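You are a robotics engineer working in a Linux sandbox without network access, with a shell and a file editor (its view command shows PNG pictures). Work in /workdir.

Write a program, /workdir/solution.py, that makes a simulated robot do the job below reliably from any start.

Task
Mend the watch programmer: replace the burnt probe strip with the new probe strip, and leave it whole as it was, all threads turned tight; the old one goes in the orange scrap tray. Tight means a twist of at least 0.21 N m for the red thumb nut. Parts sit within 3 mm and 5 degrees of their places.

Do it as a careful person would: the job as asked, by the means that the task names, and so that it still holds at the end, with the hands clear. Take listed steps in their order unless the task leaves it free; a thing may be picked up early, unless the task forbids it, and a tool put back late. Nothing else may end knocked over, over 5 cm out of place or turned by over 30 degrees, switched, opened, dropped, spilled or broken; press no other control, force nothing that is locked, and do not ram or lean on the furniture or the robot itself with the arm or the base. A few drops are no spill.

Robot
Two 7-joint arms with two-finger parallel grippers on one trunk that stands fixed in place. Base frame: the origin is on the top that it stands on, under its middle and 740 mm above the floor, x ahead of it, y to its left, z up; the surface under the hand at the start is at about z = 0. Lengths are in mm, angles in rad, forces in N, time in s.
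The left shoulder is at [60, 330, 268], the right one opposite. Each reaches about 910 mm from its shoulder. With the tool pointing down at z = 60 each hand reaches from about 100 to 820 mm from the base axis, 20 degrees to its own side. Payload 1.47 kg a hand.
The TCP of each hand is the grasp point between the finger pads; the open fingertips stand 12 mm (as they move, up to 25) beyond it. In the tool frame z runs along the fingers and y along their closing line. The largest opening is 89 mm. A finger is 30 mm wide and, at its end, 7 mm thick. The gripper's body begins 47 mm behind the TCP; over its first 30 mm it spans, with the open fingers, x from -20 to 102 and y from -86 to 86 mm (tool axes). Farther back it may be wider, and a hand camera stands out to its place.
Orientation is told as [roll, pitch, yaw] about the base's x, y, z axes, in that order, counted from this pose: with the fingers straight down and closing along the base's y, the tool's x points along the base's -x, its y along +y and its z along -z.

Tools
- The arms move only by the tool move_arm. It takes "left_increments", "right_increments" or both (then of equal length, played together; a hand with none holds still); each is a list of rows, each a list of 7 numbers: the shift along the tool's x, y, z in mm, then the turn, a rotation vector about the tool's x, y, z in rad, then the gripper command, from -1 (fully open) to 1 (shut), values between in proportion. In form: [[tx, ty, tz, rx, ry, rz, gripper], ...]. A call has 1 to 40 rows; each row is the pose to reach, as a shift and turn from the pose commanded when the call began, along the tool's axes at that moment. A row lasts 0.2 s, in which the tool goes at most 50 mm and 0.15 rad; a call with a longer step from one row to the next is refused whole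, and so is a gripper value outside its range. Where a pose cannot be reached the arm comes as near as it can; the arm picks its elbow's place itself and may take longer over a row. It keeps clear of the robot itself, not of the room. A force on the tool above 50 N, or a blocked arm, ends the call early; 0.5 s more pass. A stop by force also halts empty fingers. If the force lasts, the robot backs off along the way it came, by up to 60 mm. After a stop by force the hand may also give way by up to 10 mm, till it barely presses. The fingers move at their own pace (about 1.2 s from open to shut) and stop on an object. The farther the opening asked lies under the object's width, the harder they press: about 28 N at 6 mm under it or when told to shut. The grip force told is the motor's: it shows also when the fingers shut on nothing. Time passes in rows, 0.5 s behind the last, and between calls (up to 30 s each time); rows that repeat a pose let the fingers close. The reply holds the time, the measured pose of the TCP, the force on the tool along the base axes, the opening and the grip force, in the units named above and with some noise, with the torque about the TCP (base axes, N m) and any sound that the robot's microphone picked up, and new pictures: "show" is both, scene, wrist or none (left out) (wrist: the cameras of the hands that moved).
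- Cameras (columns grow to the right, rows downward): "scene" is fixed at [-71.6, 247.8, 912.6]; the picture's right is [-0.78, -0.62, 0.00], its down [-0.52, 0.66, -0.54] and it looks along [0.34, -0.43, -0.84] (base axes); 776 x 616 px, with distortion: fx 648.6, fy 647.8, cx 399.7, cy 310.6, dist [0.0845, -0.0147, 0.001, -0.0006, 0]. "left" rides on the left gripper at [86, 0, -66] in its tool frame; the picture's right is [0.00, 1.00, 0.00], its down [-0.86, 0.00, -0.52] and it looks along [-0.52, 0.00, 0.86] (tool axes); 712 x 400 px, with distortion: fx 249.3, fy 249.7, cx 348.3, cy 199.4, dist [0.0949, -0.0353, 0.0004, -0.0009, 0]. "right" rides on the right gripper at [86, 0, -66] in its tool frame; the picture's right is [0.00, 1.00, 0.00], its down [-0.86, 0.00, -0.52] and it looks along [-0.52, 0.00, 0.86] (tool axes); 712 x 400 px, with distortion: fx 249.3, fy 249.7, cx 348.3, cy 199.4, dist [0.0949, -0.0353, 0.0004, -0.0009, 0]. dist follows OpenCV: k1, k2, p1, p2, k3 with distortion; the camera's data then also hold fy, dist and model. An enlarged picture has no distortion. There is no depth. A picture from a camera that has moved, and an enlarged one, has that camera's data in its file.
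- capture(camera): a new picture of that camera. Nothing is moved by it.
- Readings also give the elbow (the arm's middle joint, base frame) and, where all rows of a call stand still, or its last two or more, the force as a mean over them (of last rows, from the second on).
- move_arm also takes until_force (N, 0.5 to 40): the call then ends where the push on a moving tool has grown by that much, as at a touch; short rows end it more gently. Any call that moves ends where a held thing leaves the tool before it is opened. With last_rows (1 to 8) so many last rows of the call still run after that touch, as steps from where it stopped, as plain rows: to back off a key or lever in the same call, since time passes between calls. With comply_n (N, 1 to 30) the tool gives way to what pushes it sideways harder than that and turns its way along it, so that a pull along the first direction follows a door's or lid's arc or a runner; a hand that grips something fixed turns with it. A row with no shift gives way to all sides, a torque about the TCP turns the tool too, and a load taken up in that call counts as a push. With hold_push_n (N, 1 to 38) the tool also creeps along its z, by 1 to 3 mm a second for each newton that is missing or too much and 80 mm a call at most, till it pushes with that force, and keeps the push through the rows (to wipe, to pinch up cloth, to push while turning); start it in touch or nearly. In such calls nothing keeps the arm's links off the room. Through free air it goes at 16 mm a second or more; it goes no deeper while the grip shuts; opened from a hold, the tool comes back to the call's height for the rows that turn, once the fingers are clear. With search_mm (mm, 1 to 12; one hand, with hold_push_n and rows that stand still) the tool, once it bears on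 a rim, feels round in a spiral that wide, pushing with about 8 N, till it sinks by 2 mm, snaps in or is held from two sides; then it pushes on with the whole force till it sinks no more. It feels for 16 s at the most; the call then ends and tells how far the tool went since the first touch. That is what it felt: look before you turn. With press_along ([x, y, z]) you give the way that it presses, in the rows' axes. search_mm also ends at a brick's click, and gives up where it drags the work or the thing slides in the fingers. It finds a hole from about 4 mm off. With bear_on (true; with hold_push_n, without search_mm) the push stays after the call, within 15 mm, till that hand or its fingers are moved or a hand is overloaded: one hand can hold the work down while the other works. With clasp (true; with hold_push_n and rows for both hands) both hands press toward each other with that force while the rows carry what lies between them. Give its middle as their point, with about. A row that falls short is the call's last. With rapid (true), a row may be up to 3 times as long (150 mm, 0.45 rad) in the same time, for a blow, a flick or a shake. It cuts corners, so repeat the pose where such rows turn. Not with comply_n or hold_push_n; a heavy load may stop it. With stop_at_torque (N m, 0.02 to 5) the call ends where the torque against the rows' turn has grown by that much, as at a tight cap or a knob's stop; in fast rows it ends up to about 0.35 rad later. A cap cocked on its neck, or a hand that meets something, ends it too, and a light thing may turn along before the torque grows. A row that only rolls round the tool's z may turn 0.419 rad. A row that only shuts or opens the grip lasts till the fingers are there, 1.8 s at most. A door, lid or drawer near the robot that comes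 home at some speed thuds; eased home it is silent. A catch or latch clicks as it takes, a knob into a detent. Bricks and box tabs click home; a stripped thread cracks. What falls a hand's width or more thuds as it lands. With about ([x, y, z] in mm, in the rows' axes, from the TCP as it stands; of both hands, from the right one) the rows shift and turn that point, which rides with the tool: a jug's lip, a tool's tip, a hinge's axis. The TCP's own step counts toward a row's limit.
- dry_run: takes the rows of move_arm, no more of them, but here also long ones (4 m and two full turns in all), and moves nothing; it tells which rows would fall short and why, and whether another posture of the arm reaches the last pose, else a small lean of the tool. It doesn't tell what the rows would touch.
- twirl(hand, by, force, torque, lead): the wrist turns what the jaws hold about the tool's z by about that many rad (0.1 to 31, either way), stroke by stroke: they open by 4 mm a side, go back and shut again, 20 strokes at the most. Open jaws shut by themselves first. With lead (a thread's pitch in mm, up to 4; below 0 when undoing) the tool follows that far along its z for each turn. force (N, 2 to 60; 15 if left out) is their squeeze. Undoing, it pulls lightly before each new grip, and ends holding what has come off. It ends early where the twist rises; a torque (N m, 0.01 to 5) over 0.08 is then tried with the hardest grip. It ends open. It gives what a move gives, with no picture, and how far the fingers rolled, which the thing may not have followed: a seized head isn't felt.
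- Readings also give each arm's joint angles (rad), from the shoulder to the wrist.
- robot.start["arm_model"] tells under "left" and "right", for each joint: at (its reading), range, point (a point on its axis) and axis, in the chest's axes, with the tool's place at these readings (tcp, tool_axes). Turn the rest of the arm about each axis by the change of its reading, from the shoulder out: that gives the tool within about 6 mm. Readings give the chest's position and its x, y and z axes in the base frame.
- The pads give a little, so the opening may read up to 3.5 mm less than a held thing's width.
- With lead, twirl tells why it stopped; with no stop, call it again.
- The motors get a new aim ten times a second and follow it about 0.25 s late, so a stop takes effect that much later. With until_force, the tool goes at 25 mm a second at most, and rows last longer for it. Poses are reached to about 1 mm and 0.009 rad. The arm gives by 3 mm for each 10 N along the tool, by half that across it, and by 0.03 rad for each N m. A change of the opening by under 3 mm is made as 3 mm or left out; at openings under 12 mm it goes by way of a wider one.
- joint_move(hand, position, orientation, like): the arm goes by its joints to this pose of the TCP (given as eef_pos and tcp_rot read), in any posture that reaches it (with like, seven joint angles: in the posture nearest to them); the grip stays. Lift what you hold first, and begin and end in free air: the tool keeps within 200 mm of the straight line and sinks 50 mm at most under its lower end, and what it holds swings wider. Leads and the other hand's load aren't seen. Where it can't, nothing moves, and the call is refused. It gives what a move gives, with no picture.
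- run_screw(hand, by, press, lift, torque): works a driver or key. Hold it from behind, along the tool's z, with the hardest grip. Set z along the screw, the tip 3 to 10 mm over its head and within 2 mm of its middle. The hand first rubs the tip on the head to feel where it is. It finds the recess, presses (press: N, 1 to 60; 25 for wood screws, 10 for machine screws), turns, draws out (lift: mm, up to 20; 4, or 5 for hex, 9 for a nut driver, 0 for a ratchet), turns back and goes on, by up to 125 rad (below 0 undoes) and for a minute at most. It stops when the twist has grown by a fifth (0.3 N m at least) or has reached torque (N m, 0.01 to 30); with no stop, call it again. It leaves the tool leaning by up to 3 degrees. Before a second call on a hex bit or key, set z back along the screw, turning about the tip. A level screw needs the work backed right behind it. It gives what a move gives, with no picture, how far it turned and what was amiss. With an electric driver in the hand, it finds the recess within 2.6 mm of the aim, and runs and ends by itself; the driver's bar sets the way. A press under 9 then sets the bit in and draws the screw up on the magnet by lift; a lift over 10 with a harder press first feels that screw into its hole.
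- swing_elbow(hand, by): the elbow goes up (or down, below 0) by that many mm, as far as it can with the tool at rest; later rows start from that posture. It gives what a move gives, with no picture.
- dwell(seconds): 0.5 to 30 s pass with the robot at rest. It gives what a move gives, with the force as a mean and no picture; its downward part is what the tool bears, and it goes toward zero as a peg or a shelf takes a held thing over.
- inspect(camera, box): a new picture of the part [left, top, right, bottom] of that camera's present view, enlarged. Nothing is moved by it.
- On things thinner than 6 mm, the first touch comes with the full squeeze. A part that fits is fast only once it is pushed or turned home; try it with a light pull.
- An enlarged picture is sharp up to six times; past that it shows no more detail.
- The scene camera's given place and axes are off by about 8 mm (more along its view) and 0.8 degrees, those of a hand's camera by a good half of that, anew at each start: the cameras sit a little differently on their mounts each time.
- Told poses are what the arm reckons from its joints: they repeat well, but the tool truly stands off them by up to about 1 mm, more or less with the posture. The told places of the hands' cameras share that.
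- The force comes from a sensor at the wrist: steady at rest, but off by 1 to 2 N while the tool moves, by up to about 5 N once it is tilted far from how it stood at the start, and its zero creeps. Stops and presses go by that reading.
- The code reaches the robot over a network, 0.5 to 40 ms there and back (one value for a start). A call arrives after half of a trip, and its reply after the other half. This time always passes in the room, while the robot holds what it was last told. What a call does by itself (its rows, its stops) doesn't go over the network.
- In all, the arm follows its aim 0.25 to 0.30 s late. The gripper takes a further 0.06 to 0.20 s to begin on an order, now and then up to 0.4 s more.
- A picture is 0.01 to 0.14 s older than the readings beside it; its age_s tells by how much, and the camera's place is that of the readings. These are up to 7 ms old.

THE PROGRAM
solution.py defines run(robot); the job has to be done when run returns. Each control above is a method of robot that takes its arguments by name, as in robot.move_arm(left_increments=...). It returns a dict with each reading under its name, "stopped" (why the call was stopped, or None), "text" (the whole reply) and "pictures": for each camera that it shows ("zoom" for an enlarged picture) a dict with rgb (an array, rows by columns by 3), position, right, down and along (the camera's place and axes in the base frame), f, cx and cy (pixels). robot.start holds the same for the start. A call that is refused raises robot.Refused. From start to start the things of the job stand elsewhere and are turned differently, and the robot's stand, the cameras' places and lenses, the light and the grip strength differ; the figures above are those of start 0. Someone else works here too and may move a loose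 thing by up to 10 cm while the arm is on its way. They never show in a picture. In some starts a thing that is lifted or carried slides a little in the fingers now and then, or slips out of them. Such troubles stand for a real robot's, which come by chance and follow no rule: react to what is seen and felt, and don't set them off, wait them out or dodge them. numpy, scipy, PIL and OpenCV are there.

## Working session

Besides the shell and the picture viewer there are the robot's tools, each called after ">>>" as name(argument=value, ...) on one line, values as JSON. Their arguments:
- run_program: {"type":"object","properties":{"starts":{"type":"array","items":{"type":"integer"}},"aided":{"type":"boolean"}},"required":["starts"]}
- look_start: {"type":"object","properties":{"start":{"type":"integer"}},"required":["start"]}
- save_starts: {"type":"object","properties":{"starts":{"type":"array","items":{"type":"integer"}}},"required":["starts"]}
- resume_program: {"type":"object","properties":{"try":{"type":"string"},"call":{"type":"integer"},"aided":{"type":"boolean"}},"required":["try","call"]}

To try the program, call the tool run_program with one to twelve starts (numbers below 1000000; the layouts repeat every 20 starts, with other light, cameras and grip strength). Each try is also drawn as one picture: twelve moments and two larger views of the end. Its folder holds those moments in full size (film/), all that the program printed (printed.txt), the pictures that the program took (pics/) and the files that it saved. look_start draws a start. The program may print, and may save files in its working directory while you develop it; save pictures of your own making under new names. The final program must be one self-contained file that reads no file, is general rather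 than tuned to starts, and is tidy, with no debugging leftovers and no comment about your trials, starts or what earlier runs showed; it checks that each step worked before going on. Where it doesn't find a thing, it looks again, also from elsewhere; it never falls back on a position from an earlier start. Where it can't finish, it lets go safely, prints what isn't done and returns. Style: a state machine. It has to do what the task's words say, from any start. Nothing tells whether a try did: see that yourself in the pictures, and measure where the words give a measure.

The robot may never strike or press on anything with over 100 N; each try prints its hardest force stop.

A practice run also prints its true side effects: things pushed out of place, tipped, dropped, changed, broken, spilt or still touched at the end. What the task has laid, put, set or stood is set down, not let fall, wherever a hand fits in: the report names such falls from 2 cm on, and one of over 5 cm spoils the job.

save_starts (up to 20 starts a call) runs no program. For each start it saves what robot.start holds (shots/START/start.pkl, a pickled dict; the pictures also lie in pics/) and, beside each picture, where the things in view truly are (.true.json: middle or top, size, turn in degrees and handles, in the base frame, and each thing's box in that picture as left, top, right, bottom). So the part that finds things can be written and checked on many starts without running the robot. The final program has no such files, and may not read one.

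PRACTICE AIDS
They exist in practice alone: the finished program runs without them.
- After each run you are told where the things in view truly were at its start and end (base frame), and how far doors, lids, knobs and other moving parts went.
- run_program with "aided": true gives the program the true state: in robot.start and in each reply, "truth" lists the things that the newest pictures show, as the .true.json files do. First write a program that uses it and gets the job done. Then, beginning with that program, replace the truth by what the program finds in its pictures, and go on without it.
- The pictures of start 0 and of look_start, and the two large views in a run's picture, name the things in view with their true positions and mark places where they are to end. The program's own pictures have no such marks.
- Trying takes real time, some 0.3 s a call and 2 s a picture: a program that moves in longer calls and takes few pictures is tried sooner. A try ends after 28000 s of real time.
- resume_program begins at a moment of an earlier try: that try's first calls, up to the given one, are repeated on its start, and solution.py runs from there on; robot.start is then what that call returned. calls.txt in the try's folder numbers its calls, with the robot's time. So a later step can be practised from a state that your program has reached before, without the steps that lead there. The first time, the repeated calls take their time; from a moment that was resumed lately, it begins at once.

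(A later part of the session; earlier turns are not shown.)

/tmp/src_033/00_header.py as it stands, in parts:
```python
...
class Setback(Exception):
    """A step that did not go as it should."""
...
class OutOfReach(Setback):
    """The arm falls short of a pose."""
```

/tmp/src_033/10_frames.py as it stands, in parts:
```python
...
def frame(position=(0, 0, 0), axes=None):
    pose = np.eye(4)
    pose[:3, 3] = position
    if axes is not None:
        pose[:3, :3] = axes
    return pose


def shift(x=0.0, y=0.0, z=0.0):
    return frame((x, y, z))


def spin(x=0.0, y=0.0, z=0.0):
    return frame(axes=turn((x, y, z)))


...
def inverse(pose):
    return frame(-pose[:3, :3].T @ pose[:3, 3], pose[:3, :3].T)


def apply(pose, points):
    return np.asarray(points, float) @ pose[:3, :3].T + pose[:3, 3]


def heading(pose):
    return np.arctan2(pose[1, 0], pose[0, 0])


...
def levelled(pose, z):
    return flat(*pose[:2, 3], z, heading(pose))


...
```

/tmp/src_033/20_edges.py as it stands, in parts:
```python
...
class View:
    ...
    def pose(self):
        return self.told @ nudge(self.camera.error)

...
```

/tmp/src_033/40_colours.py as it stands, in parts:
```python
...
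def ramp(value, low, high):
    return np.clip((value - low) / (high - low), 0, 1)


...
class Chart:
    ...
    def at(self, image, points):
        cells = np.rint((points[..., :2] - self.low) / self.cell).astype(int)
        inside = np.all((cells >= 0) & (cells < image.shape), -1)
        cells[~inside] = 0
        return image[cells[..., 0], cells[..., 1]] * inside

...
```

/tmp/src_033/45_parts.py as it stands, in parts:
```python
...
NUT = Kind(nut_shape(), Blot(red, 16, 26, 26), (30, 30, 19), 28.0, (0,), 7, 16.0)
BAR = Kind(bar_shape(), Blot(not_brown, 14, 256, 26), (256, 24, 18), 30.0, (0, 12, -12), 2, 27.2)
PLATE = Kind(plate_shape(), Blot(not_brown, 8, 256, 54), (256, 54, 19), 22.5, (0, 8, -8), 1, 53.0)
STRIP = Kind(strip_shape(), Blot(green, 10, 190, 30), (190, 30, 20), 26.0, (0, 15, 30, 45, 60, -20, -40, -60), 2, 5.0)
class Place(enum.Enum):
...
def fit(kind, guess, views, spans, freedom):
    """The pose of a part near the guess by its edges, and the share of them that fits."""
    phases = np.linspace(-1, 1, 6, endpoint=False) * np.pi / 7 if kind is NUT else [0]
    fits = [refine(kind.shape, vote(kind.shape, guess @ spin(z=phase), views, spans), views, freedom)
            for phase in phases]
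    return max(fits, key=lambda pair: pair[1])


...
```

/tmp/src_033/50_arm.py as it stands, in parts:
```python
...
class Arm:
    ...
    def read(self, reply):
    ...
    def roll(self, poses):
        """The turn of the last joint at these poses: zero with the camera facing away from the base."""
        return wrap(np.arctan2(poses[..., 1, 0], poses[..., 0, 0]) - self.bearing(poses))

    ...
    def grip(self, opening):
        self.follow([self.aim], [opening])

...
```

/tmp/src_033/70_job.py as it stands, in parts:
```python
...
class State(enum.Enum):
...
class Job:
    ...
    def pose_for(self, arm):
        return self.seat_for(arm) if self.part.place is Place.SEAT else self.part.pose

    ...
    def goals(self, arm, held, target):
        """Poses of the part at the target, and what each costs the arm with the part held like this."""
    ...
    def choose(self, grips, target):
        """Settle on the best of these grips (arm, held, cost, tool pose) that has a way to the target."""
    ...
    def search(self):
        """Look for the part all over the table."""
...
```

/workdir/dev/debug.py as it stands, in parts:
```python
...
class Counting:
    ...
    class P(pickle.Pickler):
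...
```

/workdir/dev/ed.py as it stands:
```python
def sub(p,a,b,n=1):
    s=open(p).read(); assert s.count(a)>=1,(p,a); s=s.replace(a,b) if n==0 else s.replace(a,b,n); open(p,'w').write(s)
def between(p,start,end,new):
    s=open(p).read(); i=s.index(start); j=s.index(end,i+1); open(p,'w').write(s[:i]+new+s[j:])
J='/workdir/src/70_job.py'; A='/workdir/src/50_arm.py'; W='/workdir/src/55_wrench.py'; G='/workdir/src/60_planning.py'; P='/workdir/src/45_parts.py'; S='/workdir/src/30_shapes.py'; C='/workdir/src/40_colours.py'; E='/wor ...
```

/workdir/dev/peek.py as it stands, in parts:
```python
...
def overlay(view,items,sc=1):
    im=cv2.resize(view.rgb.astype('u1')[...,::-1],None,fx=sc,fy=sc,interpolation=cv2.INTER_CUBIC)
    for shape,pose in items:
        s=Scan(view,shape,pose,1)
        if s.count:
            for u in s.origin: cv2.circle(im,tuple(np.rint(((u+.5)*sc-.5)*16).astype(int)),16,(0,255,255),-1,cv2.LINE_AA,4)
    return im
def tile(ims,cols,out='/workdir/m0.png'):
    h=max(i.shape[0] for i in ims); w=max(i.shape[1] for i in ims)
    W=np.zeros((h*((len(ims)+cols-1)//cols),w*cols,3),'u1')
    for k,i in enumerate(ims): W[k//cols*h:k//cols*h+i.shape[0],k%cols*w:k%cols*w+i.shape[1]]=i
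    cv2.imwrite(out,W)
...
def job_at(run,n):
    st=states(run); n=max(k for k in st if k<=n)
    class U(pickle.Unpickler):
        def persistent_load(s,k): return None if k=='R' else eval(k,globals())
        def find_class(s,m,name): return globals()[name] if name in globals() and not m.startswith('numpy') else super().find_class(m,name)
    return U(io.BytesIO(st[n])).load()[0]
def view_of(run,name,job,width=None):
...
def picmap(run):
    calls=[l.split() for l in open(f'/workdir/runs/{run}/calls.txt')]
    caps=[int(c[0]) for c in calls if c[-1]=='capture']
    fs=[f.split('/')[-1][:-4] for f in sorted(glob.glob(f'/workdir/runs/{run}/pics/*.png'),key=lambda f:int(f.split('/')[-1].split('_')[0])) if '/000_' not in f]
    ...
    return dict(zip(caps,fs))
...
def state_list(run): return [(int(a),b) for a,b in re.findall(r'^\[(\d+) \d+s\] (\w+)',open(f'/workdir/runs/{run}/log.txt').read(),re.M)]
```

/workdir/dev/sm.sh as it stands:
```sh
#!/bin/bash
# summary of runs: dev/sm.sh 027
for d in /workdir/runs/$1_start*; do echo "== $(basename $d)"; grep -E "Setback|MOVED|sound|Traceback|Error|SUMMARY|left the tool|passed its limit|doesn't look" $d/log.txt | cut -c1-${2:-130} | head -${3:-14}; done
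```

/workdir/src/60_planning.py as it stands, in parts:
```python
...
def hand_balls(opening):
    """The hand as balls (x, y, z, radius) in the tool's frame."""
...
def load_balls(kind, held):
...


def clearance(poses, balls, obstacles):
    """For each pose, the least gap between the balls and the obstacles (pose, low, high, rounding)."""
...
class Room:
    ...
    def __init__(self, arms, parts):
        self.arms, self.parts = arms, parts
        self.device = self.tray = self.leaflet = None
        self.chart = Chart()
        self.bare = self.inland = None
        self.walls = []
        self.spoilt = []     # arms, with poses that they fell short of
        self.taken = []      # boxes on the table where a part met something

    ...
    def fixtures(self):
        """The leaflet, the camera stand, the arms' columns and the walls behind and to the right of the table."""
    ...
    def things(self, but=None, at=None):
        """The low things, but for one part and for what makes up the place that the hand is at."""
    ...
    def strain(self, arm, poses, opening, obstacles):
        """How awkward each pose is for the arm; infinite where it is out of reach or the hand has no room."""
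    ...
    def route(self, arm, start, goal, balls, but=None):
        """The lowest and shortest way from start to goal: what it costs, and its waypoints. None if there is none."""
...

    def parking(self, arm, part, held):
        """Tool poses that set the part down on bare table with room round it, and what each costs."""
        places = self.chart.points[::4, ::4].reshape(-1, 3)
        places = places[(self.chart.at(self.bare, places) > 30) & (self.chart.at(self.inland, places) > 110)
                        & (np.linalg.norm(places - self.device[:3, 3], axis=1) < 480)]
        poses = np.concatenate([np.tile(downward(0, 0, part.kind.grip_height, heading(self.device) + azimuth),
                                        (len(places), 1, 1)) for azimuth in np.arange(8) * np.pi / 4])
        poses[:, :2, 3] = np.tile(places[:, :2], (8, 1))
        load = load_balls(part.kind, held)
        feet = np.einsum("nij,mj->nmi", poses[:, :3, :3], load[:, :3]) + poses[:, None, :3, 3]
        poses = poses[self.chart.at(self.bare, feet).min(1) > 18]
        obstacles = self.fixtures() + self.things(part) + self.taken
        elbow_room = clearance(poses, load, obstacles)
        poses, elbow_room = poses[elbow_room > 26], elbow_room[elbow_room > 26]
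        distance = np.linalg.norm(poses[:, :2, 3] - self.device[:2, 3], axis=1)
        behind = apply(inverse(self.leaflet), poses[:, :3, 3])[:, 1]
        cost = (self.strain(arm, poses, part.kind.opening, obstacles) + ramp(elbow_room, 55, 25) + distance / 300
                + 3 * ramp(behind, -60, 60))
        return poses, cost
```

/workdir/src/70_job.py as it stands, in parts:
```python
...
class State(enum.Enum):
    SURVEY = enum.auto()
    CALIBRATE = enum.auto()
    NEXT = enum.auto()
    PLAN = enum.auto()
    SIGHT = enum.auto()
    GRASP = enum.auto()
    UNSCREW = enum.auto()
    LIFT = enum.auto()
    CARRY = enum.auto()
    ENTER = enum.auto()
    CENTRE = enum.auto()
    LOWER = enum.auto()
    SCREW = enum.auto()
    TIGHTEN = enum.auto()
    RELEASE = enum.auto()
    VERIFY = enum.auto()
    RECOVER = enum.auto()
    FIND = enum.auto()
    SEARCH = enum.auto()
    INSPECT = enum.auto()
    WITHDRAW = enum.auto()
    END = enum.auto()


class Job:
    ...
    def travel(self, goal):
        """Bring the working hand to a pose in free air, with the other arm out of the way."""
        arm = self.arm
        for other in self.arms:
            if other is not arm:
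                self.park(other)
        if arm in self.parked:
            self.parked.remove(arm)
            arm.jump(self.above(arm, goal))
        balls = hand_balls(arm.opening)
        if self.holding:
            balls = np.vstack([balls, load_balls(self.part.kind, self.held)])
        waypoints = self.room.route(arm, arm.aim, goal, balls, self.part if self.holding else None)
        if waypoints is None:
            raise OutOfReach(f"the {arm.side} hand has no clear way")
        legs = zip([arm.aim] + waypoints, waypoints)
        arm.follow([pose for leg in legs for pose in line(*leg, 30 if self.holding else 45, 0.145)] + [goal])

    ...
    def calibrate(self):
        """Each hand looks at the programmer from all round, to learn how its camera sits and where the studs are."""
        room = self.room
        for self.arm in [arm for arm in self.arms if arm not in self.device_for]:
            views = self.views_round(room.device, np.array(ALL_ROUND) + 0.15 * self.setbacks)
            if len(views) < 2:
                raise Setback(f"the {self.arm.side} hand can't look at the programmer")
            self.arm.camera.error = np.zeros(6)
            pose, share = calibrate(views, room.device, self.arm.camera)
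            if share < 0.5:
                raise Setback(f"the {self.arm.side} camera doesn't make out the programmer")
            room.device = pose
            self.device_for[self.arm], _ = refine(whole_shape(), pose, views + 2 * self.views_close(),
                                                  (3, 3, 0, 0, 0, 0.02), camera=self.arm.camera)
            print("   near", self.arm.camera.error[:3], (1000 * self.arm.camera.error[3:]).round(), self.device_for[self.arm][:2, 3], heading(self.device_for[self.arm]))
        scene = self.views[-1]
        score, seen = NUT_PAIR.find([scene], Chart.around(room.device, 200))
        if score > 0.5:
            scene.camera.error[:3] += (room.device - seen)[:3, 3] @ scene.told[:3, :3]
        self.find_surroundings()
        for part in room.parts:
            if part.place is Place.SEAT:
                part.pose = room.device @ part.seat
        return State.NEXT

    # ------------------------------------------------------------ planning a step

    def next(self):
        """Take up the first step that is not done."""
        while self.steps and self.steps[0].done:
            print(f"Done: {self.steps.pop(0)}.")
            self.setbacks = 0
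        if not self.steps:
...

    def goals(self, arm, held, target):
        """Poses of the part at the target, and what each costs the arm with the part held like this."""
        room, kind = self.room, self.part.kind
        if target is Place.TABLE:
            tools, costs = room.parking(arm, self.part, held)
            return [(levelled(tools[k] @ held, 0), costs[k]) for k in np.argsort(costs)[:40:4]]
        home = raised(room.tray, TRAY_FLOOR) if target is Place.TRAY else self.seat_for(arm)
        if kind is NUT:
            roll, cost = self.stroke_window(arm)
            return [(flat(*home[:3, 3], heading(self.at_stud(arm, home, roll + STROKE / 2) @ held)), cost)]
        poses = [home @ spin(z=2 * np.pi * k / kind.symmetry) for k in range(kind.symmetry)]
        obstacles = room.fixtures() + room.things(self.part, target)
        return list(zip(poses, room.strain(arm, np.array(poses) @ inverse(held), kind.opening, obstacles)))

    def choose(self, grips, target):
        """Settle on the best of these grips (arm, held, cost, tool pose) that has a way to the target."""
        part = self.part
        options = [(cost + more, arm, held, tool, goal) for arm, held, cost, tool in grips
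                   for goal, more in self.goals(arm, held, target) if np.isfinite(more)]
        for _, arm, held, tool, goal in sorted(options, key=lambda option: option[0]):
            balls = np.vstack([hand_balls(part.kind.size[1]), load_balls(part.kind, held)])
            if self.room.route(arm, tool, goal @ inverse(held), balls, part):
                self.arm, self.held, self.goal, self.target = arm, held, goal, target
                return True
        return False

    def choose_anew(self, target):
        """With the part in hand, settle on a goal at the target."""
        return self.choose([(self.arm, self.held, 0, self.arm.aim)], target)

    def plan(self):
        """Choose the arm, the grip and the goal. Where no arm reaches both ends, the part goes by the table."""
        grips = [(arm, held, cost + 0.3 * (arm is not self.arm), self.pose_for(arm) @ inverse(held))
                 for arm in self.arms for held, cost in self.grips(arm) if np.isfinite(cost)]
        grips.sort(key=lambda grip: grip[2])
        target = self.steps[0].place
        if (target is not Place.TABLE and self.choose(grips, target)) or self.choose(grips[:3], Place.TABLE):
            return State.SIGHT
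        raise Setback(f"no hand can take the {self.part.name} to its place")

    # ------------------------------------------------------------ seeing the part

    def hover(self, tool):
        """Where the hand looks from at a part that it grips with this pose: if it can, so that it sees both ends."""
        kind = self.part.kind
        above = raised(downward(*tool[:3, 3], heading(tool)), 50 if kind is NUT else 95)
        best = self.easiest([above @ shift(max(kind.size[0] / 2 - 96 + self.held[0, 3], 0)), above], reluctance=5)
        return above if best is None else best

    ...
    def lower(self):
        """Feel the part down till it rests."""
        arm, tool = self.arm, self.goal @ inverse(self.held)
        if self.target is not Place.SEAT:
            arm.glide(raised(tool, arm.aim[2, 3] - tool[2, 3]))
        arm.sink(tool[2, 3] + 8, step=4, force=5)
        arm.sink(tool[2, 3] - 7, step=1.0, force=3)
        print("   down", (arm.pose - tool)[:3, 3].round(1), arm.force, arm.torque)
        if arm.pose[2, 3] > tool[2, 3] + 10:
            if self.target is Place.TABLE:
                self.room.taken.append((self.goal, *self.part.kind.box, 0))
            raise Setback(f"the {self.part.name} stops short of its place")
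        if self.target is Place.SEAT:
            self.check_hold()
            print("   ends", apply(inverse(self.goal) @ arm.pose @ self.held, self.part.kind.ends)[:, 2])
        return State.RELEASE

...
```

```bash
cd /workdir && cat > /tmp/e.py <<'E'
exec(open('/workdir/dev/ed.py').read())
s=open(G).read(); i=s.index("    def parking(self"); open(G,'w').write(s[:i]+'''    def parking(self, arm, part, held, start):
        """Poses of the part on bare table with room round it, and what each costs from the tool's start."""
        places = self.chart.points[::4, ::4].reshape(-1, 3)
        places = places[(self.chart.at(self.bare, places) > 30) & (self.chart.at(self.inland, places) > 90)
                        & (np.linalg.norm(places - start[:3, 3], axis=1) < 480)]
        poses = np.repeat([spin(z=heading(self.device) + yaw) for yaw in np.arange(16) * np.pi / 8], len(places), 0)
        poses[:, :3, 3] = np.tile(places, (16, 1))
        load = load_balls(part.kind, frame())
        feet = np.einsum("nij,mj->nmi", poses[:, :3, :3], load[:, :3]) + poses[:, None, :3, 3]
        poses = poses[self.chart.at(self.bare, feet).min(1) > 14]
        obstacles = self.fixtures() + self.things(part) + [box for owner, box in self.taken if owner is not part]
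        elbow_room = clearance(poses, load, obstacles)
        poses, elbow_room = poses[elbow_room > 26], elbow_room[elbow_room > 26]
        tools = poses @ inverse(held)
        way = np.linalg.norm(tools[:, :2, 3] - start[:2, 3], axis=1) + 80 * np.abs(arm.roll(tools) - arm.roll(start))
        behind = apply(inverse(self.leaflet), poses[:, :3, 3])[:, 1]
        return poses, (self.strain(arm, tools, part.kind.opening, obstacles) + ramp(elbow_room, 50, 25) + way / 250
                       + 3 * ramp(behind, -60, 60))
''')
sub(G,'''        self.taken = []      # boxes on the table where a part met something''','''        self.taken = []      # boxes on the table, each with the only part that may still be put there''')
sub(J,"self.room.taken.append((self.goal, *self.part.kind.box, 0))","self.room.taken.append((None, (self.goal, *self.part.kind.box, 0)))")
sub(J,"def goals(self, arm, held, target):","def goals(self, arm, held, start, target):")
sub(J,'''            tools, costs = room.parking(arm, self.part, held)
            return [(levelled(tools[k] @ held, 0), costs[k]) for k in np.argsort(costs)[:40:4]]''','''            poses, costs = room.parking(arm, self.part, held, start)
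            return [(poses[k], costs[k]) for k in np.argsort(costs)[:40:4]]''')
between(J,"    def choose(self","    def choose_anew",'''    def choose(self, grips, target):
        """Settle on the one of these grips (arm, held, cost, tool pose) that has the best way to the target."""
        part, best = self.part, np.inf
        options = [(cost + more, arm, held, tool, goal) for arm, held, cost, tool in grips
                   for goal, more in self.goals(arm, held, tool, target) if np.isfinite(more)]
        for cost, arm, held, tool, goal in sorted(options, key=lambda option: option[0]):
            balls = np.vstack([hand_balls(part.kind.size[1]), load_balls(part.kind, held)])
            if cost < best and (way := self.room.route(arm, tool, goal @ inverse(held), balls, part)):
                if cost + way[0] < best:
                    best, self.arm, self.held, self.goal, self.target = cost + way[0], arm, held, goal, target
        return best < np.inf

''')
between(J,"    def plan(self","    # ------------------------------------------------------------ seeing the part",'''    def choose_grip(self, target):
        """Settle on the arm, the grip and the goal at the target. Tells whether there are any."""
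        grips = [(arm, held, cost + 0.3 * (arm is not self.arm), self.pose_for(arm) @ inverse(held))
                 for arm in self.arms for held, cost in self.grips(arm) if np.isfinite(cost)]
        grips.sort(key=lambda grip: grip[2])
        return self.choose(grips[:4] if target is Place.TABLE else grips, target)

    def plan(self):
        """Where no arm reaches both the part and its place, the part goes by the table."""
        if self.choose_grip(self.steps[0].place) or self.choose_grip(Place.TABLE):
            return State.SIGHT
        raise Setback(f"no hand can take the {self.part.name} to its place")

''')
sub(J,'''        waypoints = self.room.route(arm, arm.aim, goal, balls, self.part if self.holding else None)
        if waypoints is None:
            raise OutOfReach(f"the {arm.side} hand has no clear way")
        legs = zip([arm.aim] + waypoints, waypoints)''','''        way = self.room.route(arm, arm.aim, goal, balls, self.part if self.holding else None)
        if way is None:
            raise OutOfReach(f"the {arm.side} hand has no clear way")
        legs = zip([arm.aim] + way[1], way[1])''')
sub(J,'''                part.pose = room.device @ part.seat
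        return State.NEXT
''','''                part.pose = room.device @ part.seat
        return State.ALLOT

    def allot(self):
        """Keep the nearest free places on the table for the long parts."""
        for self.part in [part for kind in (PLATE, BAR) for part in self.room.parts if part.kind is kind]:
            if self.choose_grip(Place.TABLE):
                self.room.taken.append((self.part, (self.goal, *self.part.kind.box, 8)))
        return State.NEXT
''')
sub(J,"    CALIBRATE = enum.auto()\n","    CALIBRATE = enum.auto()\n    ALLOT = enum.auto()\n")
E
python3 /tmp/e.py; cat > /tmp/a.py <<'E'
exec(open('/workdir/dev/peek.py').read())
import time,glob,os
ims=[]
for run in sorted(glob.glob('/workdir/runs/03[123]_start*'))[:30]:
    run=os.path.basename(run)
    try: n=[n for n,s in state_list(run) if s=='SIGHT'][0]; job=job_at(run,n)
    except Exception as e: continue
    if not job.room.walls or run.split('_')[1] in [r for r,_ in ims]: continue
    t=time.time(); job.room.taken=[]; job.allot()
    out=[]
    im=np.dstack([np.where(job.room.bare>0,120,40)]*3).astype('u1'); im=cv2.resize(im,None,fx=2,fy=2,interpolation=cv2.INTER_NEAREST)
    def draw(pose,kind,col):
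        lo,hi=kind.box; P=apply(pose,[(lo[0],lo[1],0),(hi[0],lo[1],0),(hi[0],hi[1],0),(lo[0],hi[1],0)])
        cv2.polylines(im,[np.rint((P[:,:2]-job.room.chart.low)/2)[:,::-1].astype(np.int32)],True,col,1)
    for st in job.steps[:4]:
        job.part=st.part; assert job.choose_grip(Place.TABLE)
        balls=np.vstack([hand_balls(st.part.kind.size[1]), load_balls(st.part.kind, job.held)])
        c,w=job.room.route(job.arm,job.pose_for(job.arm)@inverse(job.held),job.goal@inverse(job.held),balls,st.part)
        out.append(f"{job.arm.side[0]}{c:.1f}")
        draw(st.part.pose,st.part.kind,(255,255,255)); draw(job.goal,st.part.kind,{PLATE:(0,255,255),BAR:(0,255,0),NUT:(0,0,255)}[st.part.kind])
        st.part.pose,st.part.place=job.goal,Place.TABLE
    print(run,out,'%.1fs'%(time.time()-t))
    ims.append((run.split('_')[1],im[::-1,::-1][20:,100:-110].copy()))
tile([i for _,i in ims[:12]],3)
E
python3 /tmp/a.py
```

```text
Traceback (most recent call last):
  File "/tmp/a.py", line 8, in <module>
    if not job.room.walls or run.split('_')[1] in [r for r,_ in ims]: continue
           ^^^^^^^^^^^^^^
AttributeError: 'Room' object has no attribute 'walls'
```

View /workdir/m0.png

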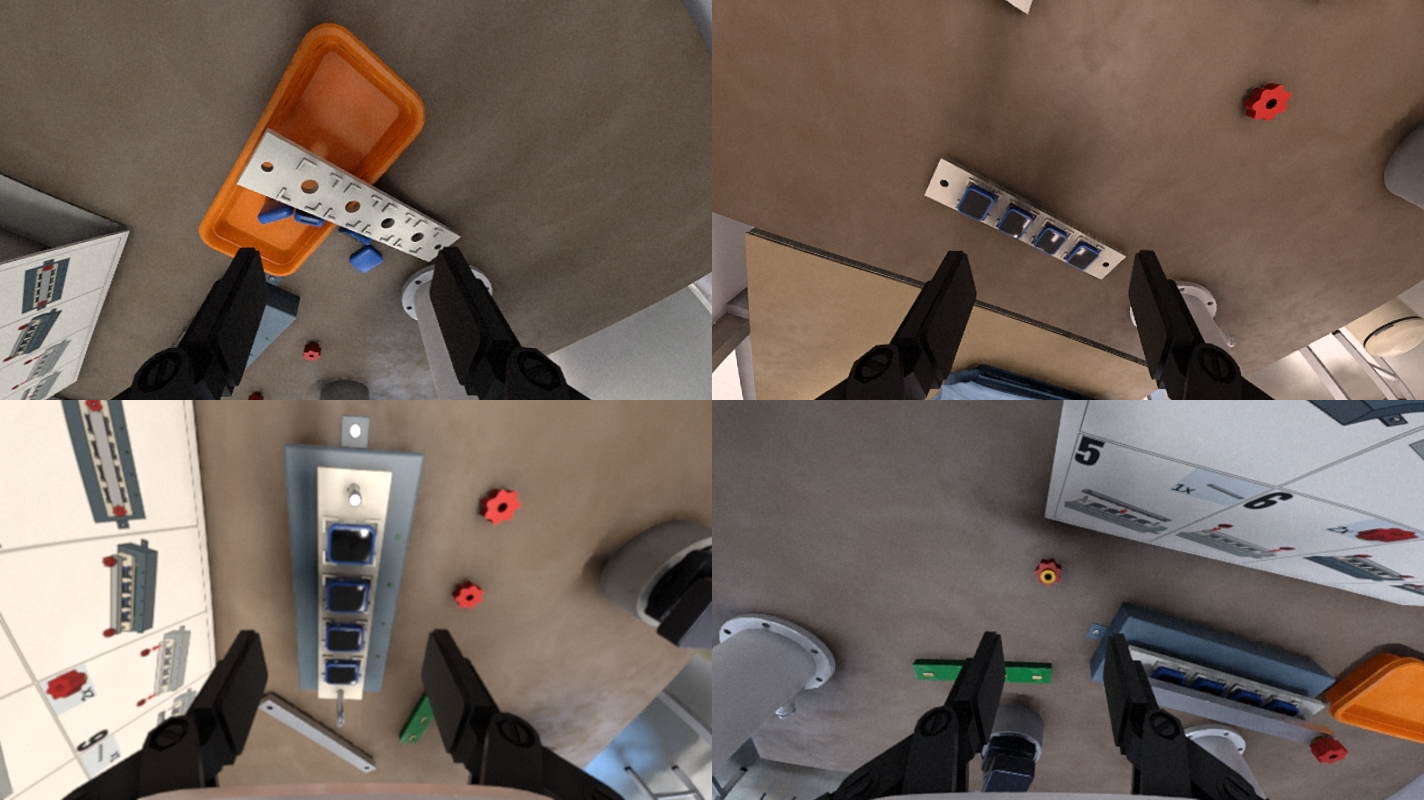

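```bash
cd /workdir && sed -i "s/if not job.room.walls or/if not hasattr(job.room,'walls') or/; s/03\[123\]_start\*'))\[:30\]/03[23]_start*'))/" /tmp/a.py && cp /tmp/a.py dev/allot.py && python3 /tmp/a.py
```

```text
032_start3 ['r1.1', 'r1.5', 'r1.9', 'l2.8'] 7.0s
032_start7 ['r1.3', 'r1.7', 'r2.1', 'r1.0'] 7.0s
033_start1 ['r0.9', 'r2.1', 'r0.8', 'r1.0'] 5.4s
033_start10 ['l1.0', 'l0.9', 'l2.3', 'l2.2'] 5.8s
033_start12 ['l1.1', 'r1.4', 'l2.0', 'l1.0'] 5.8s
033_start13 ['l0.8', 'r1.6', 'r0.8', 'r1.9'] 6.6s
033_start14 ['l0.8', 'r2.2', 'r3.4', 'r2.3'] 7.3s
033_start15 ['l1.1', 'r1.9', 'l2.0', 'l1.2'] 5.7s
033_start16 ['r1.2', 'r1.7', 'r2.0', 'r1.0'] 5.3s
033_start17 ['l0.9', 'l0.8', 'l1.8', 'l1.2'] 5.1s
033_start19 ['r1.0', 'r1.2', 'r1.7', 'r1.0'] 5.1s
033_start2 ['l0.9', 'l2.1', 'l1.3', 'l1.3'] 6.3s
033_start8 ['l1.4', 'l1.0', 'l1.7', 'l1.1'] 4.8s
033_start9 ['l1.0', 'r1.8', 'r1.2', 'r1.5'] 5.2s
```

View /workdir/m0.png

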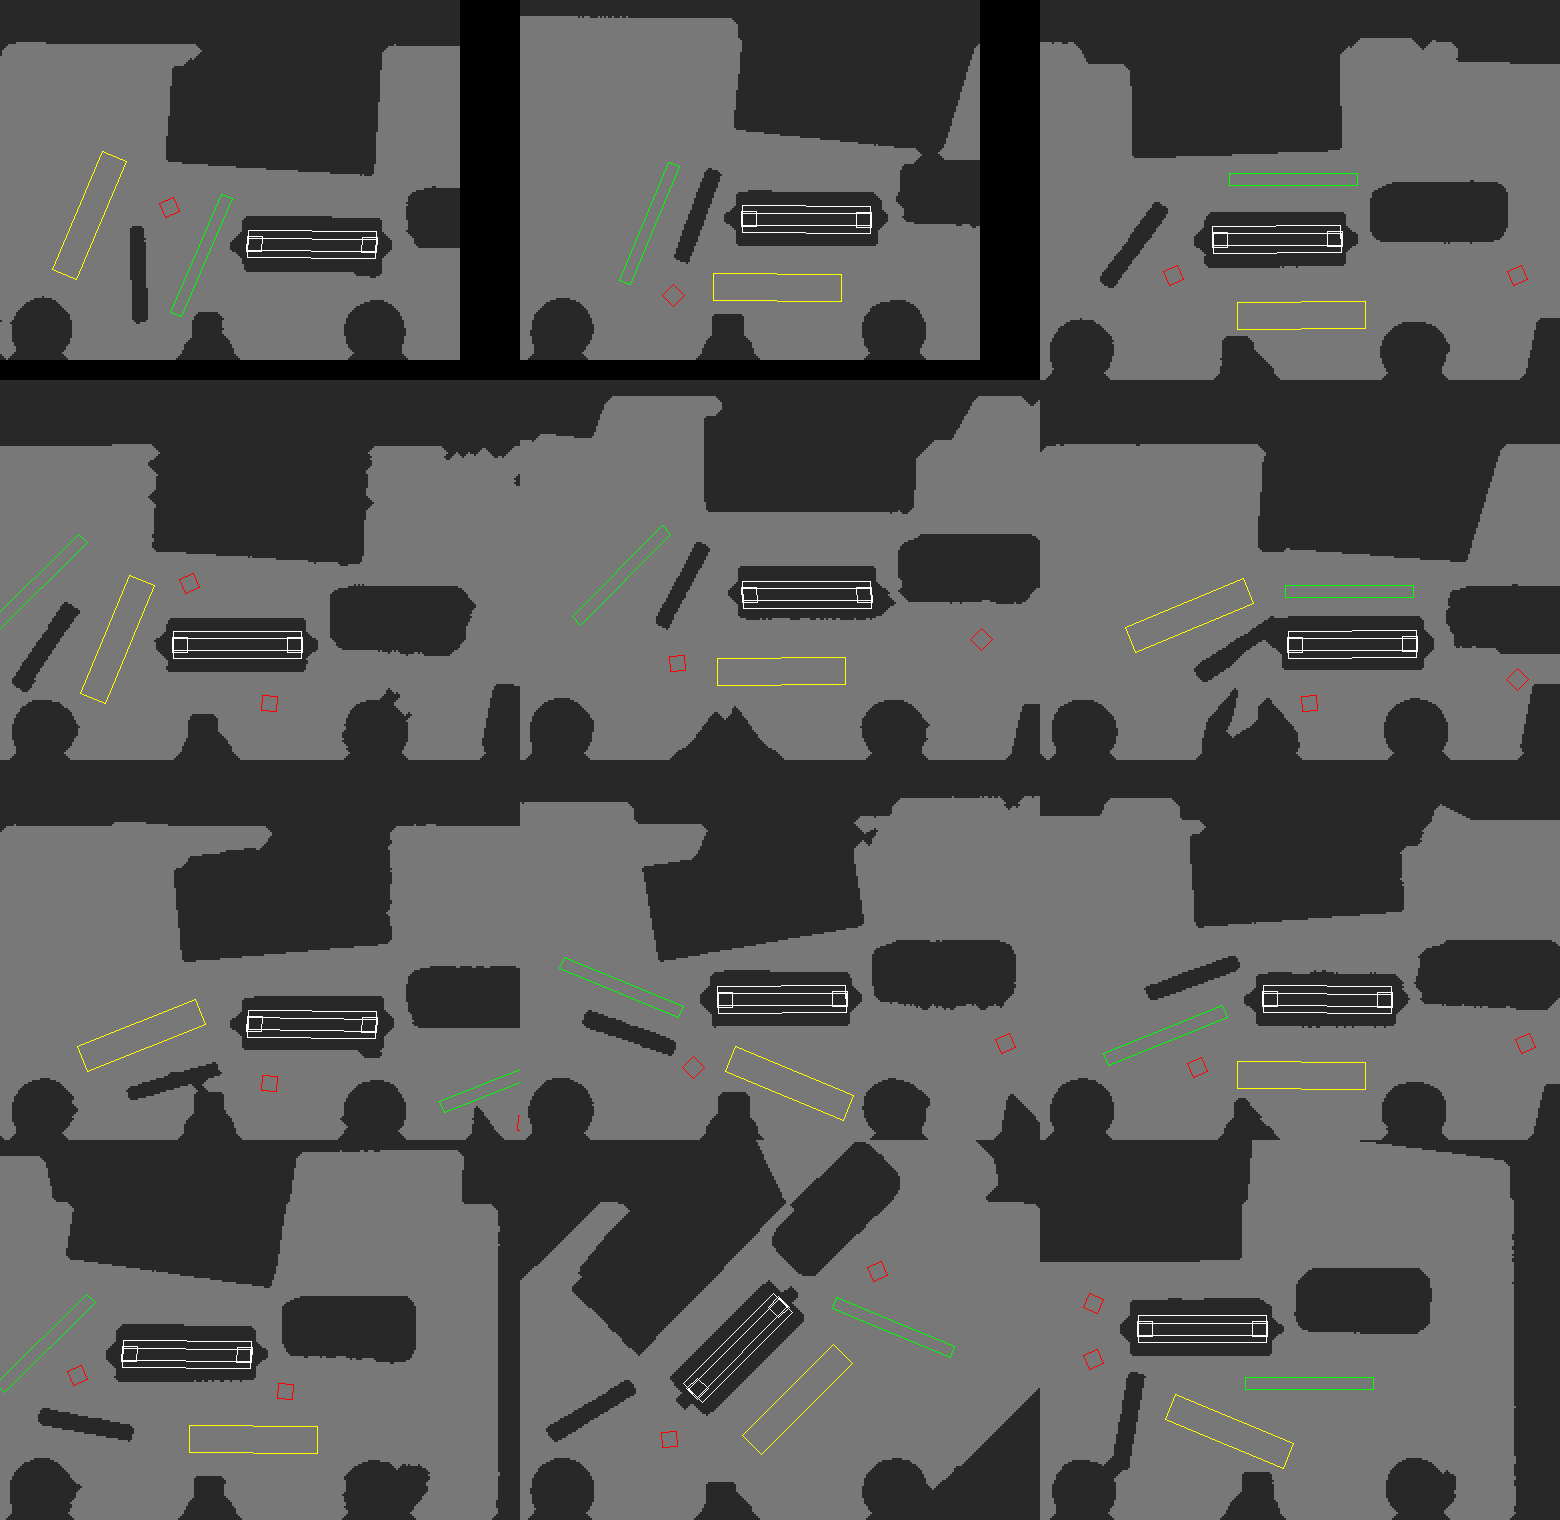

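```bash
cd /workdir && cat > /tmp/a.py <<'E'
import sys,glob,re,numpy as np
np.set_printoptions(precision=1,suppress=True)
B={}
for d in sorted(glob.glob('/workdir/runs/03[23]_start*')):
    part=side=None; ev=[]
    for l in open(d+'/log.txt'):
        m=re.search(r'SIGHT (.*?) (left|right) tool \[(.*?)\].*-> (\w+)',l)
        if m: part,side=m.group(1).split()[-1]+'>'+m.group(4),m.group(2); gx=m.group(3)
        m=re.search(r'true-est \[(.*?)\]',l)
        if m: B.setdefault(part,[]).append(np.array(m.group(1).split(),float))
        if m and part=='strip>SEAT': ev.append(m.group(1))
        m=re.search(r'probe (\(.*\)) \[(.*?)\]',l)
        if m and part=='strip>SEAT': ev.append(m.group(1)+m.group(2).split()[2])
        m=re.search(r'seen (\S+) \[(.*?)\]',l)
        if m and part=='strip>SEAT': ev.append(side+' grip '+gx+' seen '+m.group(2))
    if ev: print(d[-11:],' | '.join(ev)[:230])
for k,v in B.items(): print(k,len(v),np.median(v,0),np.std(v,0))
E
python3 /tmp/a.py; python3 -c "
import json
for t in json.load(open('/workdir/shots/0/pics/000_left.true.json')) if 0 else []: pass
d=json.load(open('/workdir/shots/0/pics/000_scene.true.json'))
for t in (d if isinstance(d,list) else d['things']): print({k:v for k,v in t.items() if k!='box'})"|cut -c1-220
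```

```text
/032_start3 right grip 15.  0. seen -0.67 -0.   -0.11 |  0.6 -0.8 -0.7 |  1.1  0.2 -0.7 | (0, 0)-0.8 |  0.8 -0.2 -0.5
/032_start7 right grip  0. -0. seen -0.43 -0.03 -0.85 |  1.2 -0.2  0.2 |  0.8 -0.5 -0.2 | (0, 0)0.3 |  0.9 -0.2  0.7
033_start10 left grip -45.   0. seen  0.32  0.11 -0.87 |  0.2  0.3 -0.1 |  1.  -0.2  0.3 | (0, 0)2.3 |  0.7 -0.4  0.7 | (1, 0)0.1 | -0.  -0.3  0.8
033_start12 right grip  0. -0. seen -0.44  0.12 -0.69 |  1.1 -0.1  0.6 |  1.3 -0.5  0.2 | (0, 0)3.1 |  1.1 -0.2  0.5 | (1, 0)0.5 |  1.2 -0.3  0.7
033_start15 right grip 0. 0. seen  0.38  0.01 -0.04 |  1.5 -0.   0.4 |  1.7  0.4 -0.1 | (0, 0)2.6 |  2.   0.5 -0.8 | (1, 0)3.3 |  1.4 -0.4 -0.7 | (-1, 0)2.5 |  1.5 -0.  -0.2 | (0, 1)3.8 |  1.6 -0.3 -0.7 | (0, -1)4.5 |  2.  -0.1 -0.5 | (2, 0)3
033_start16 right grip 0. 0. seen -0.62 -0.02 -0.34 |  1.8 -1.4  0.3 |  0.9 -0.7  0.3 | (0, 0)3.7 |  0.9 -0.3 -0.1 | (1, 0)4.1 |  0.8 -0.3  0.4 | (-1, 0)0.1 |  0.2 -0.3  0.4
033_start19 left grip -60.   0. seen  0.56  0.25 -1.98 | -3.1  0.1  0.5 | -0.5 -0.1 -0.2 | (0, 0)2.6 |  0.5 -0.1 -1.  | (1, 0)0.7 |  1.4 -0.6 -1.5
/033_start2 left grip -45.   0. seen -0.49 -0.01  0.31 |  0.5 -0.2 -0.1 |  1.7 -0.1 -0.8 | (0, 0)3. |  1.5  0.1 -0.2 | (1, 0)-0.6 |  1.4  0.3 -0.4
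/033_start8 left grip  0. -0. seen -0.16  0.   -0.18 |  1.1 -0.1  0.6 |  1.9 -0.5 -0.9 | (0, 0)2.8 |  3.   0.  -1.2 | (1, 0)1.9 |  1.4 -0.5  0.2
/033_start9 left grip -15.   0. seen  0.03  0.01 -0.84 |  1.8 -0.6 -0.2 |  1.1  0.  -0.5 | (0, 0)3.4 |  1.4  0.2 -0.2 | (1, 0)-0.7 |  1.6  0.1 -0.1
nut>TABLE 53 [ 0.3  0.  -0.3] [0.7 0.5 0.4]
bar>TABLE 26 [ 0.3 -0.2 -0.6] [0.7 0.3 0.5]
plate>TABLE 23 [0.6 0.  0. ] [0.5 0.6 0.4]
strip>TRAY 22 [ 1.3  0.1 -0.8] [0.7 0.5 0.5]
strip>SEAT 44 [ 1.2 -0.2 -0.2] [0.9 0.4 0.6]
plate>SEAT 30 [ 0.7  0.  -0.2] [0.7 0.4 0.4]
bar>SEAT 104 [ 8.9  0.  -0.3] [3.9 0.4 0.4]
nut>SEAT 36 [ 0.2 -0.2 -0.5] [0.4 0.5 0.3]
{'name': 'new probe strip', 'centre': [305.0, 151.0, 10.0], 'size': [190.0, 30.0, 20.0], 'yaw': -171.0, 'tilt': 0, 'foot_top_z': [0.0, 20.0]}
{'name': 'nest plate', 'centre': [230.0, -105.0, 53.0], 'size': [256.0, 54.0, 12.0], 'yaw': -90.0, 'tilt': 0, 'foot_top_z': [47.0, 58.0]}
{'name': 'clamp bar', 'centre': [230.0, -105.0, 75.0], 'size': [256.0, 24.0, 18.0], 'yaw': -90.0, 'tilt': 0, 'foot_top_z': [66.0, 84.0]}
{'name': 'blue watch module', 'centre': [230.0, -30.0, 60.0], 'size': [33.0, 39.0, 11.0], 'yaw': -90.0, 'tilt': 0, 'foot_top_z': [55.0, 66.0]}
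{'name': 'blue watch module', 'centre': [230.0, -80.0, 60.0], 'size': [33.0, 39.0, 11.0], 'yaw': -90.0, 'tilt': 0, 'foot_top_z': [55.0, 66.0]}
{'name': 'blue watch module', 'centre': [230.0, -130.0, 60.0], 'size': [33.0, 39.0, 11.0], 'yaw': -90.0, 'tilt': 0, 'foot_top_z': [55.0, 66.0]}
{'name': 'blue watch module', 'centre': [230.0, -180.0, 60.0], 'size': [33.0, 39.0, 11.0], 'yaw': -90.0, 'tilt': 0, 'foot_top_z': [55.0, 66.0]}
{'name': 'red thumb nut', 'centre': [230.0, 10.0, 93.0], 'size': [30.0, 30.0, 19.0], 'yaw': -90.0, 'tilt': 0, 'foot_top_z': [84.0, 103.0]}
{'name': 'red thumb nut', 'centre': [230.0, -220.0, 93.0], 'size': [30.0, 30.0, 19.0], 'yaw': -90.0, 'tilt': 0, 'foot_top_z': [84.0, 103.0]}
{'name': 'orange scrap tray', 'top': [280.0, -425.0, 4.0], 'size': [226.0, 86.0], 'yaw': -90.0}
{'name': 'leaflet', 'centre': [497.0, -151.0, 133.0], 'size': [420.0, 193.0, 265.0], 'yaw': -93.0, 'tilt': 0, 'foot_top_z': [0.0, 265.0]}
{'name': 'orange scrap tray', 'centre': [280.0, -425.0, 17.0], 'size': [260.0, 120.0, 34.0], 'yaw': -90.0, 'tilt': 0, 'foot_top_z': [0.0, 34.0]}
```

```bash
cd /workdir && grep -c "true-est \[ *[6-9]\.\|true-est \[1[0-9]" runs/03[23]_start*/log.txt | grep -v ":0"; grep -n "SIGHT clamp bar" runs/033_start15/log.txt runs/033_start19/log.txt runs/032_start*/log.txt | cut -c1-150
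```

```text
runs/032_start7/log.txt:77
runs/033_start15/log.txt:55:[130 276s] SIGHT clamp bar right tool [0. 0.] roll 0.8 -> TABLE [ 192. -536.] 90 roll -0.6
runs/033_start15/log.txt:197:[305 491s] SIGHT clamp bar right tool [0. 0.] roll -0.6 -> SEAT [ 280. -105.] -90 roll 0.8
runs/033_start19/log.txt:55:[131 289s] SIGHT clamp bar right tool [0. 0.] roll 1.5 -> TABLE [ 320. -232.] -180 roll -0.4
runs/033_start19/log.txt:186:[285 504s] SIGHT clamp bar right tool [0. 0.] roll -0.4 -> SEAT [343. -17.] -45 roll 1.5
runs/032_start3/log.txt:55:[130 291s] SIGHT clamp bar right tool [-12.   0.] roll 0.9 -> TABLE [ 144. -532.] 89 roll -0.4
runs/032_start3/log.txt:187:[280 495s] SIGHT clamp bar right tool [-12.   0.] roll -0.4 -> SEAT [ 230. -205.] -90 roll 0.9
runs/032_start7/log.txt:55:[132 282s] SIGHT clamp bar right tool [0. 0.] roll 0.9 -> TABLE [256. 176.] 180 roll -1.2
runs/032_start7/log.txt:182:[272 466s] SIGHT clamp bar left tool [0. 0.] roll 0.7 -> SEAT [ 280. -154.] 90 roll -0.4
runs/032_start7/log.txt:230:[346 548s] SIGHT clamp bar left tool [0. 0.] roll 0.7 -> SEAT [ 280. -154.] 90 roll -0.4
runs/032_start7/log.txt:278:[417 625s] SIGHT clamp bar left tool [0. 0.] roll 0.7 -> SEAT [ 280. -154.] 90 roll -0.4
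runs/032_start7/log.txt:326:[488 701s] SIGHT clamp bar left tool [0. 0.] roll 0.7 -> SEAT [ 280. -154.] 90 roll -0.4
runs/032_start7/log.txt:374:[563 782s] SIGHT clamp bar left tool [0. 0.] roll 0.7 -> SEAT [ 280. -154.] 90 roll -0.4
runs/032_start7/log.txt:422:[638 861s] SIGHT clamp bar left tool [0. 0.] roll 0.7 -> SEAT [ 280. -154.] 90 roll -0.4
runs/032_start7/log.txt:470:[712 940s] SIGHT clamp bar left tool [0. 0.] roll 0.7 -> SEAT [ 280. -154.] 90 roll -0.4
runs/032_start7/log.txt:518:[786 1019s] SIGHT clamp bar left tool [0. 0.] roll 0.7 -> SEAT [ 280. -154.] 90 roll -0.4
```

```bash
cd /workdir && dev/sm.sh 032 | cut -c1-120; sed -n 182,200p runs/032_start7/log.txt | cut -c1-170; sed -n 515,540p runs/032_start7/log.txt | cut -c1-170; ls runs | tail -22 | tr '\n' ' '
```

```text
== 032_start3
SUMMARY calls 502 clock 884 left []
== 032_start7
Setback in ENTER: the clamp bar doesn't go in
Setback in ENTER: the clamp bar doesn't go in
Setback in ENTER: the clamp bar doesn't go in
Setback in ENTER: the clamp bar doesn't go in
Setback in ENTER: the clamp bar doesn't go in
Setback in ENTER: the clamp bar doesn't go in
Setback in ENTER: the clamp bar doesn't go in
SUMMARY calls 1026 clock 1420 left []
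[272 466s] SIGHT clamp bar left tool [0. 0.] roll 0.7 -> SEAT [ 280. -154.] 90 roll -0.4
   fit 0.72 [ 0.3 -0.9  0. ] [0 0 2] at [253.8 177.3   0. ]
   fit 0.80 [ 0.5 -0.9  0. ] [0 0 1] at [244.5 177.3   0. ]
[274 471s] GRASP  
   fit 0.72 [-1.3 -0.  -0. ] [0 0 0] at [245.8 177.3  -0. ]
   fit 0.50 [-0.  -0.1 -0. ] [ 0  0 -1] at [244.5 177.1   0. ]
   seen 0.50 [-0.   -0.01 -0.1 ]
[283 478s] LIFT  
   share 0.50 of 0.50
   hold d [-0.  -0.  -0.1] [ 0 -1  0] | true-est [ 9.2  0.4 -0. ] span 18 est tilt 8
[285 480s] CARRY  
   share 0.49 of 0.50
   hold d [-0.   0.1  0. ] [0 2 2] | true-est [ 9.6 -0.3 -0.1] span 22 est tilt 14
[287 484s] ENTER  
   probe (0, 0) [ 0.1  0.5 26. ] [ 0.1  0.2 -1.6] [-0.01  0.01  0.  ]
   share 0.50 of 0.50
   hold d [-0. -0. -0.] [ 0 -1  0] | true-est [ 9.3 -0.3  0. ] span 19 est tilt 5
   probe (1, 0) [ 0.4 -0.2 25.7] [ 0.   0.2 -1.3] [0.05 0.   0.01]
   share 0.50 of 0.50
[783 1016s] RELEASE  
[785 1019s] VERIFY  
   fit 0.80 [-6.3 -0.2  0. ] [0 0 0] at [294.1 144.3   0. ]
[786 1019s] SIGHT clamp bar left tool [0. 0.] roll 0.7 -> SEAT [ 280. -154.] 90 roll -0.4
   fit 0.75 [-1.   0.2  0. ] [0 0 0] at [295.  144.1   0. ]
   fit 0.78 [-6.6  0.2  0. ] [ 0  0 -5] at [294.6 144.1   0. ]
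[788 1021s] GRASP  
   fit 0.70 [-2.8 -0.4  0. ] [ 0  0 -1] at [297.4 144.5  -0. ]
   fit 0.50 [-0.  -0.2  0. ] [ 0  0 -2] at [294.6 144.8   0. ]
   seen 0.50 [-0.   -0.01  0.06]
[797 1028s] LIFT  
   share 0.50 of 0.50
   hold d [ 0.  -0.  -0.1] [ 0 -1  0] | true-est [ 0.8  0.4 -0.4] span 18 est tilt 6
[799 1029s] CARRY  
   share 0.50 of 0.50
   hold d [ 0.   0.1 -0.2] [ 0 -2  2] | true-est [ 0.3 -0.5 -0.7] span 20 est tilt 4
[801 1034s] ENTER  
   probe (0, 0) [-0.6 -0.6 15.3] [-0.5  0.9 -1.9] [-0.15 -0.08  0.  ]
[805 1040s] CENTRE  
   centre [0.37 0.25] 2.004951372769348
   neck -6.4
[811 1049s] LOWER  
   down [-0.4  0.1 -0.2] [-0.7  1.4 -1. ] [-0.05 -0.1   0.01]
   share 0.50 of 0.50
   hold d [-0.   0.   0.7] [0 6 0] | true-est [ 1.2 -0.5 -0.5] span 19 est tilt 6
   ends [ 1.23 -0.17]
029_start18 030_start18 031_start14 031_start2 031_start3 031_start4 031_start6 031_start7 032_start3 032_start7 033_start1 033_start10 033_start12 033_start13 033_start14 033_start15 033_start16 033_start17 033_start19 033_start2 033_start8 033_start9 
```

```bash
cd /workdir && cat > /tmp/a.py <<'E'
exec(open('/workdir/dev/peek.py').read())
run='032_start7'; m=picmap(run); ims=[]
cs=[c for c in sorted(m) if 272<=c<=284]
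print(cs)
for c in cs[:3]:
    job=job_at(run,c); v=view_of(run,m[c],job,46)
    guess=job_at(run,272).part.pose
    for g in (guess,guess@shift(9),guess@shift(-9)):
        p,s=fit(BAR,g,[v],(12,7.5,0,0,0,.06),(3,3,0,0,0,.1)); print(c,p[:2,3],round(s,2))
    ims.append(overlay(v,[(BAR.shape,p)],1))
job=job_at('033_start13',10000); m=picmap('033_start13'); n=[n for n,s in state_list('033_start13') if s=='VERIFY'][-1]
c=min(k for k in m if k>n); job=job_at('033_start13',n); v=view_of('033_start13',m[c],job,52)
p,s=fit(STRIP,job.part.pose,[v],(12,7.5,0,0,0,.06),(3,3,0,0,0,.1)); print(p[:3,3],job.part.pose[:3,3],s)
ims.append(overlay(v,[(STRIP.shape,p)],1))
tile(ims,2)
E
python3 /tmp/a.py
```

```text
[272, 274, 280, 283]
272 [256.03 176.12] 0.92
272 [256.13 176.12] 0.92
272 [256.03 176.12] 0.92
274 [255.73 176.93] 0.78
274 [255.73 176.93] 0.78
274 [255.73 176.93] 0.78
280 [254.37 176.87] 0.8
280 [254.37 176.87] 0.8
280 [254.37 176.87] 0.8
[ 283.6  -530.52    4.  ] [ 284.32 -525.94    4.  ] 0.6833333333333333
```

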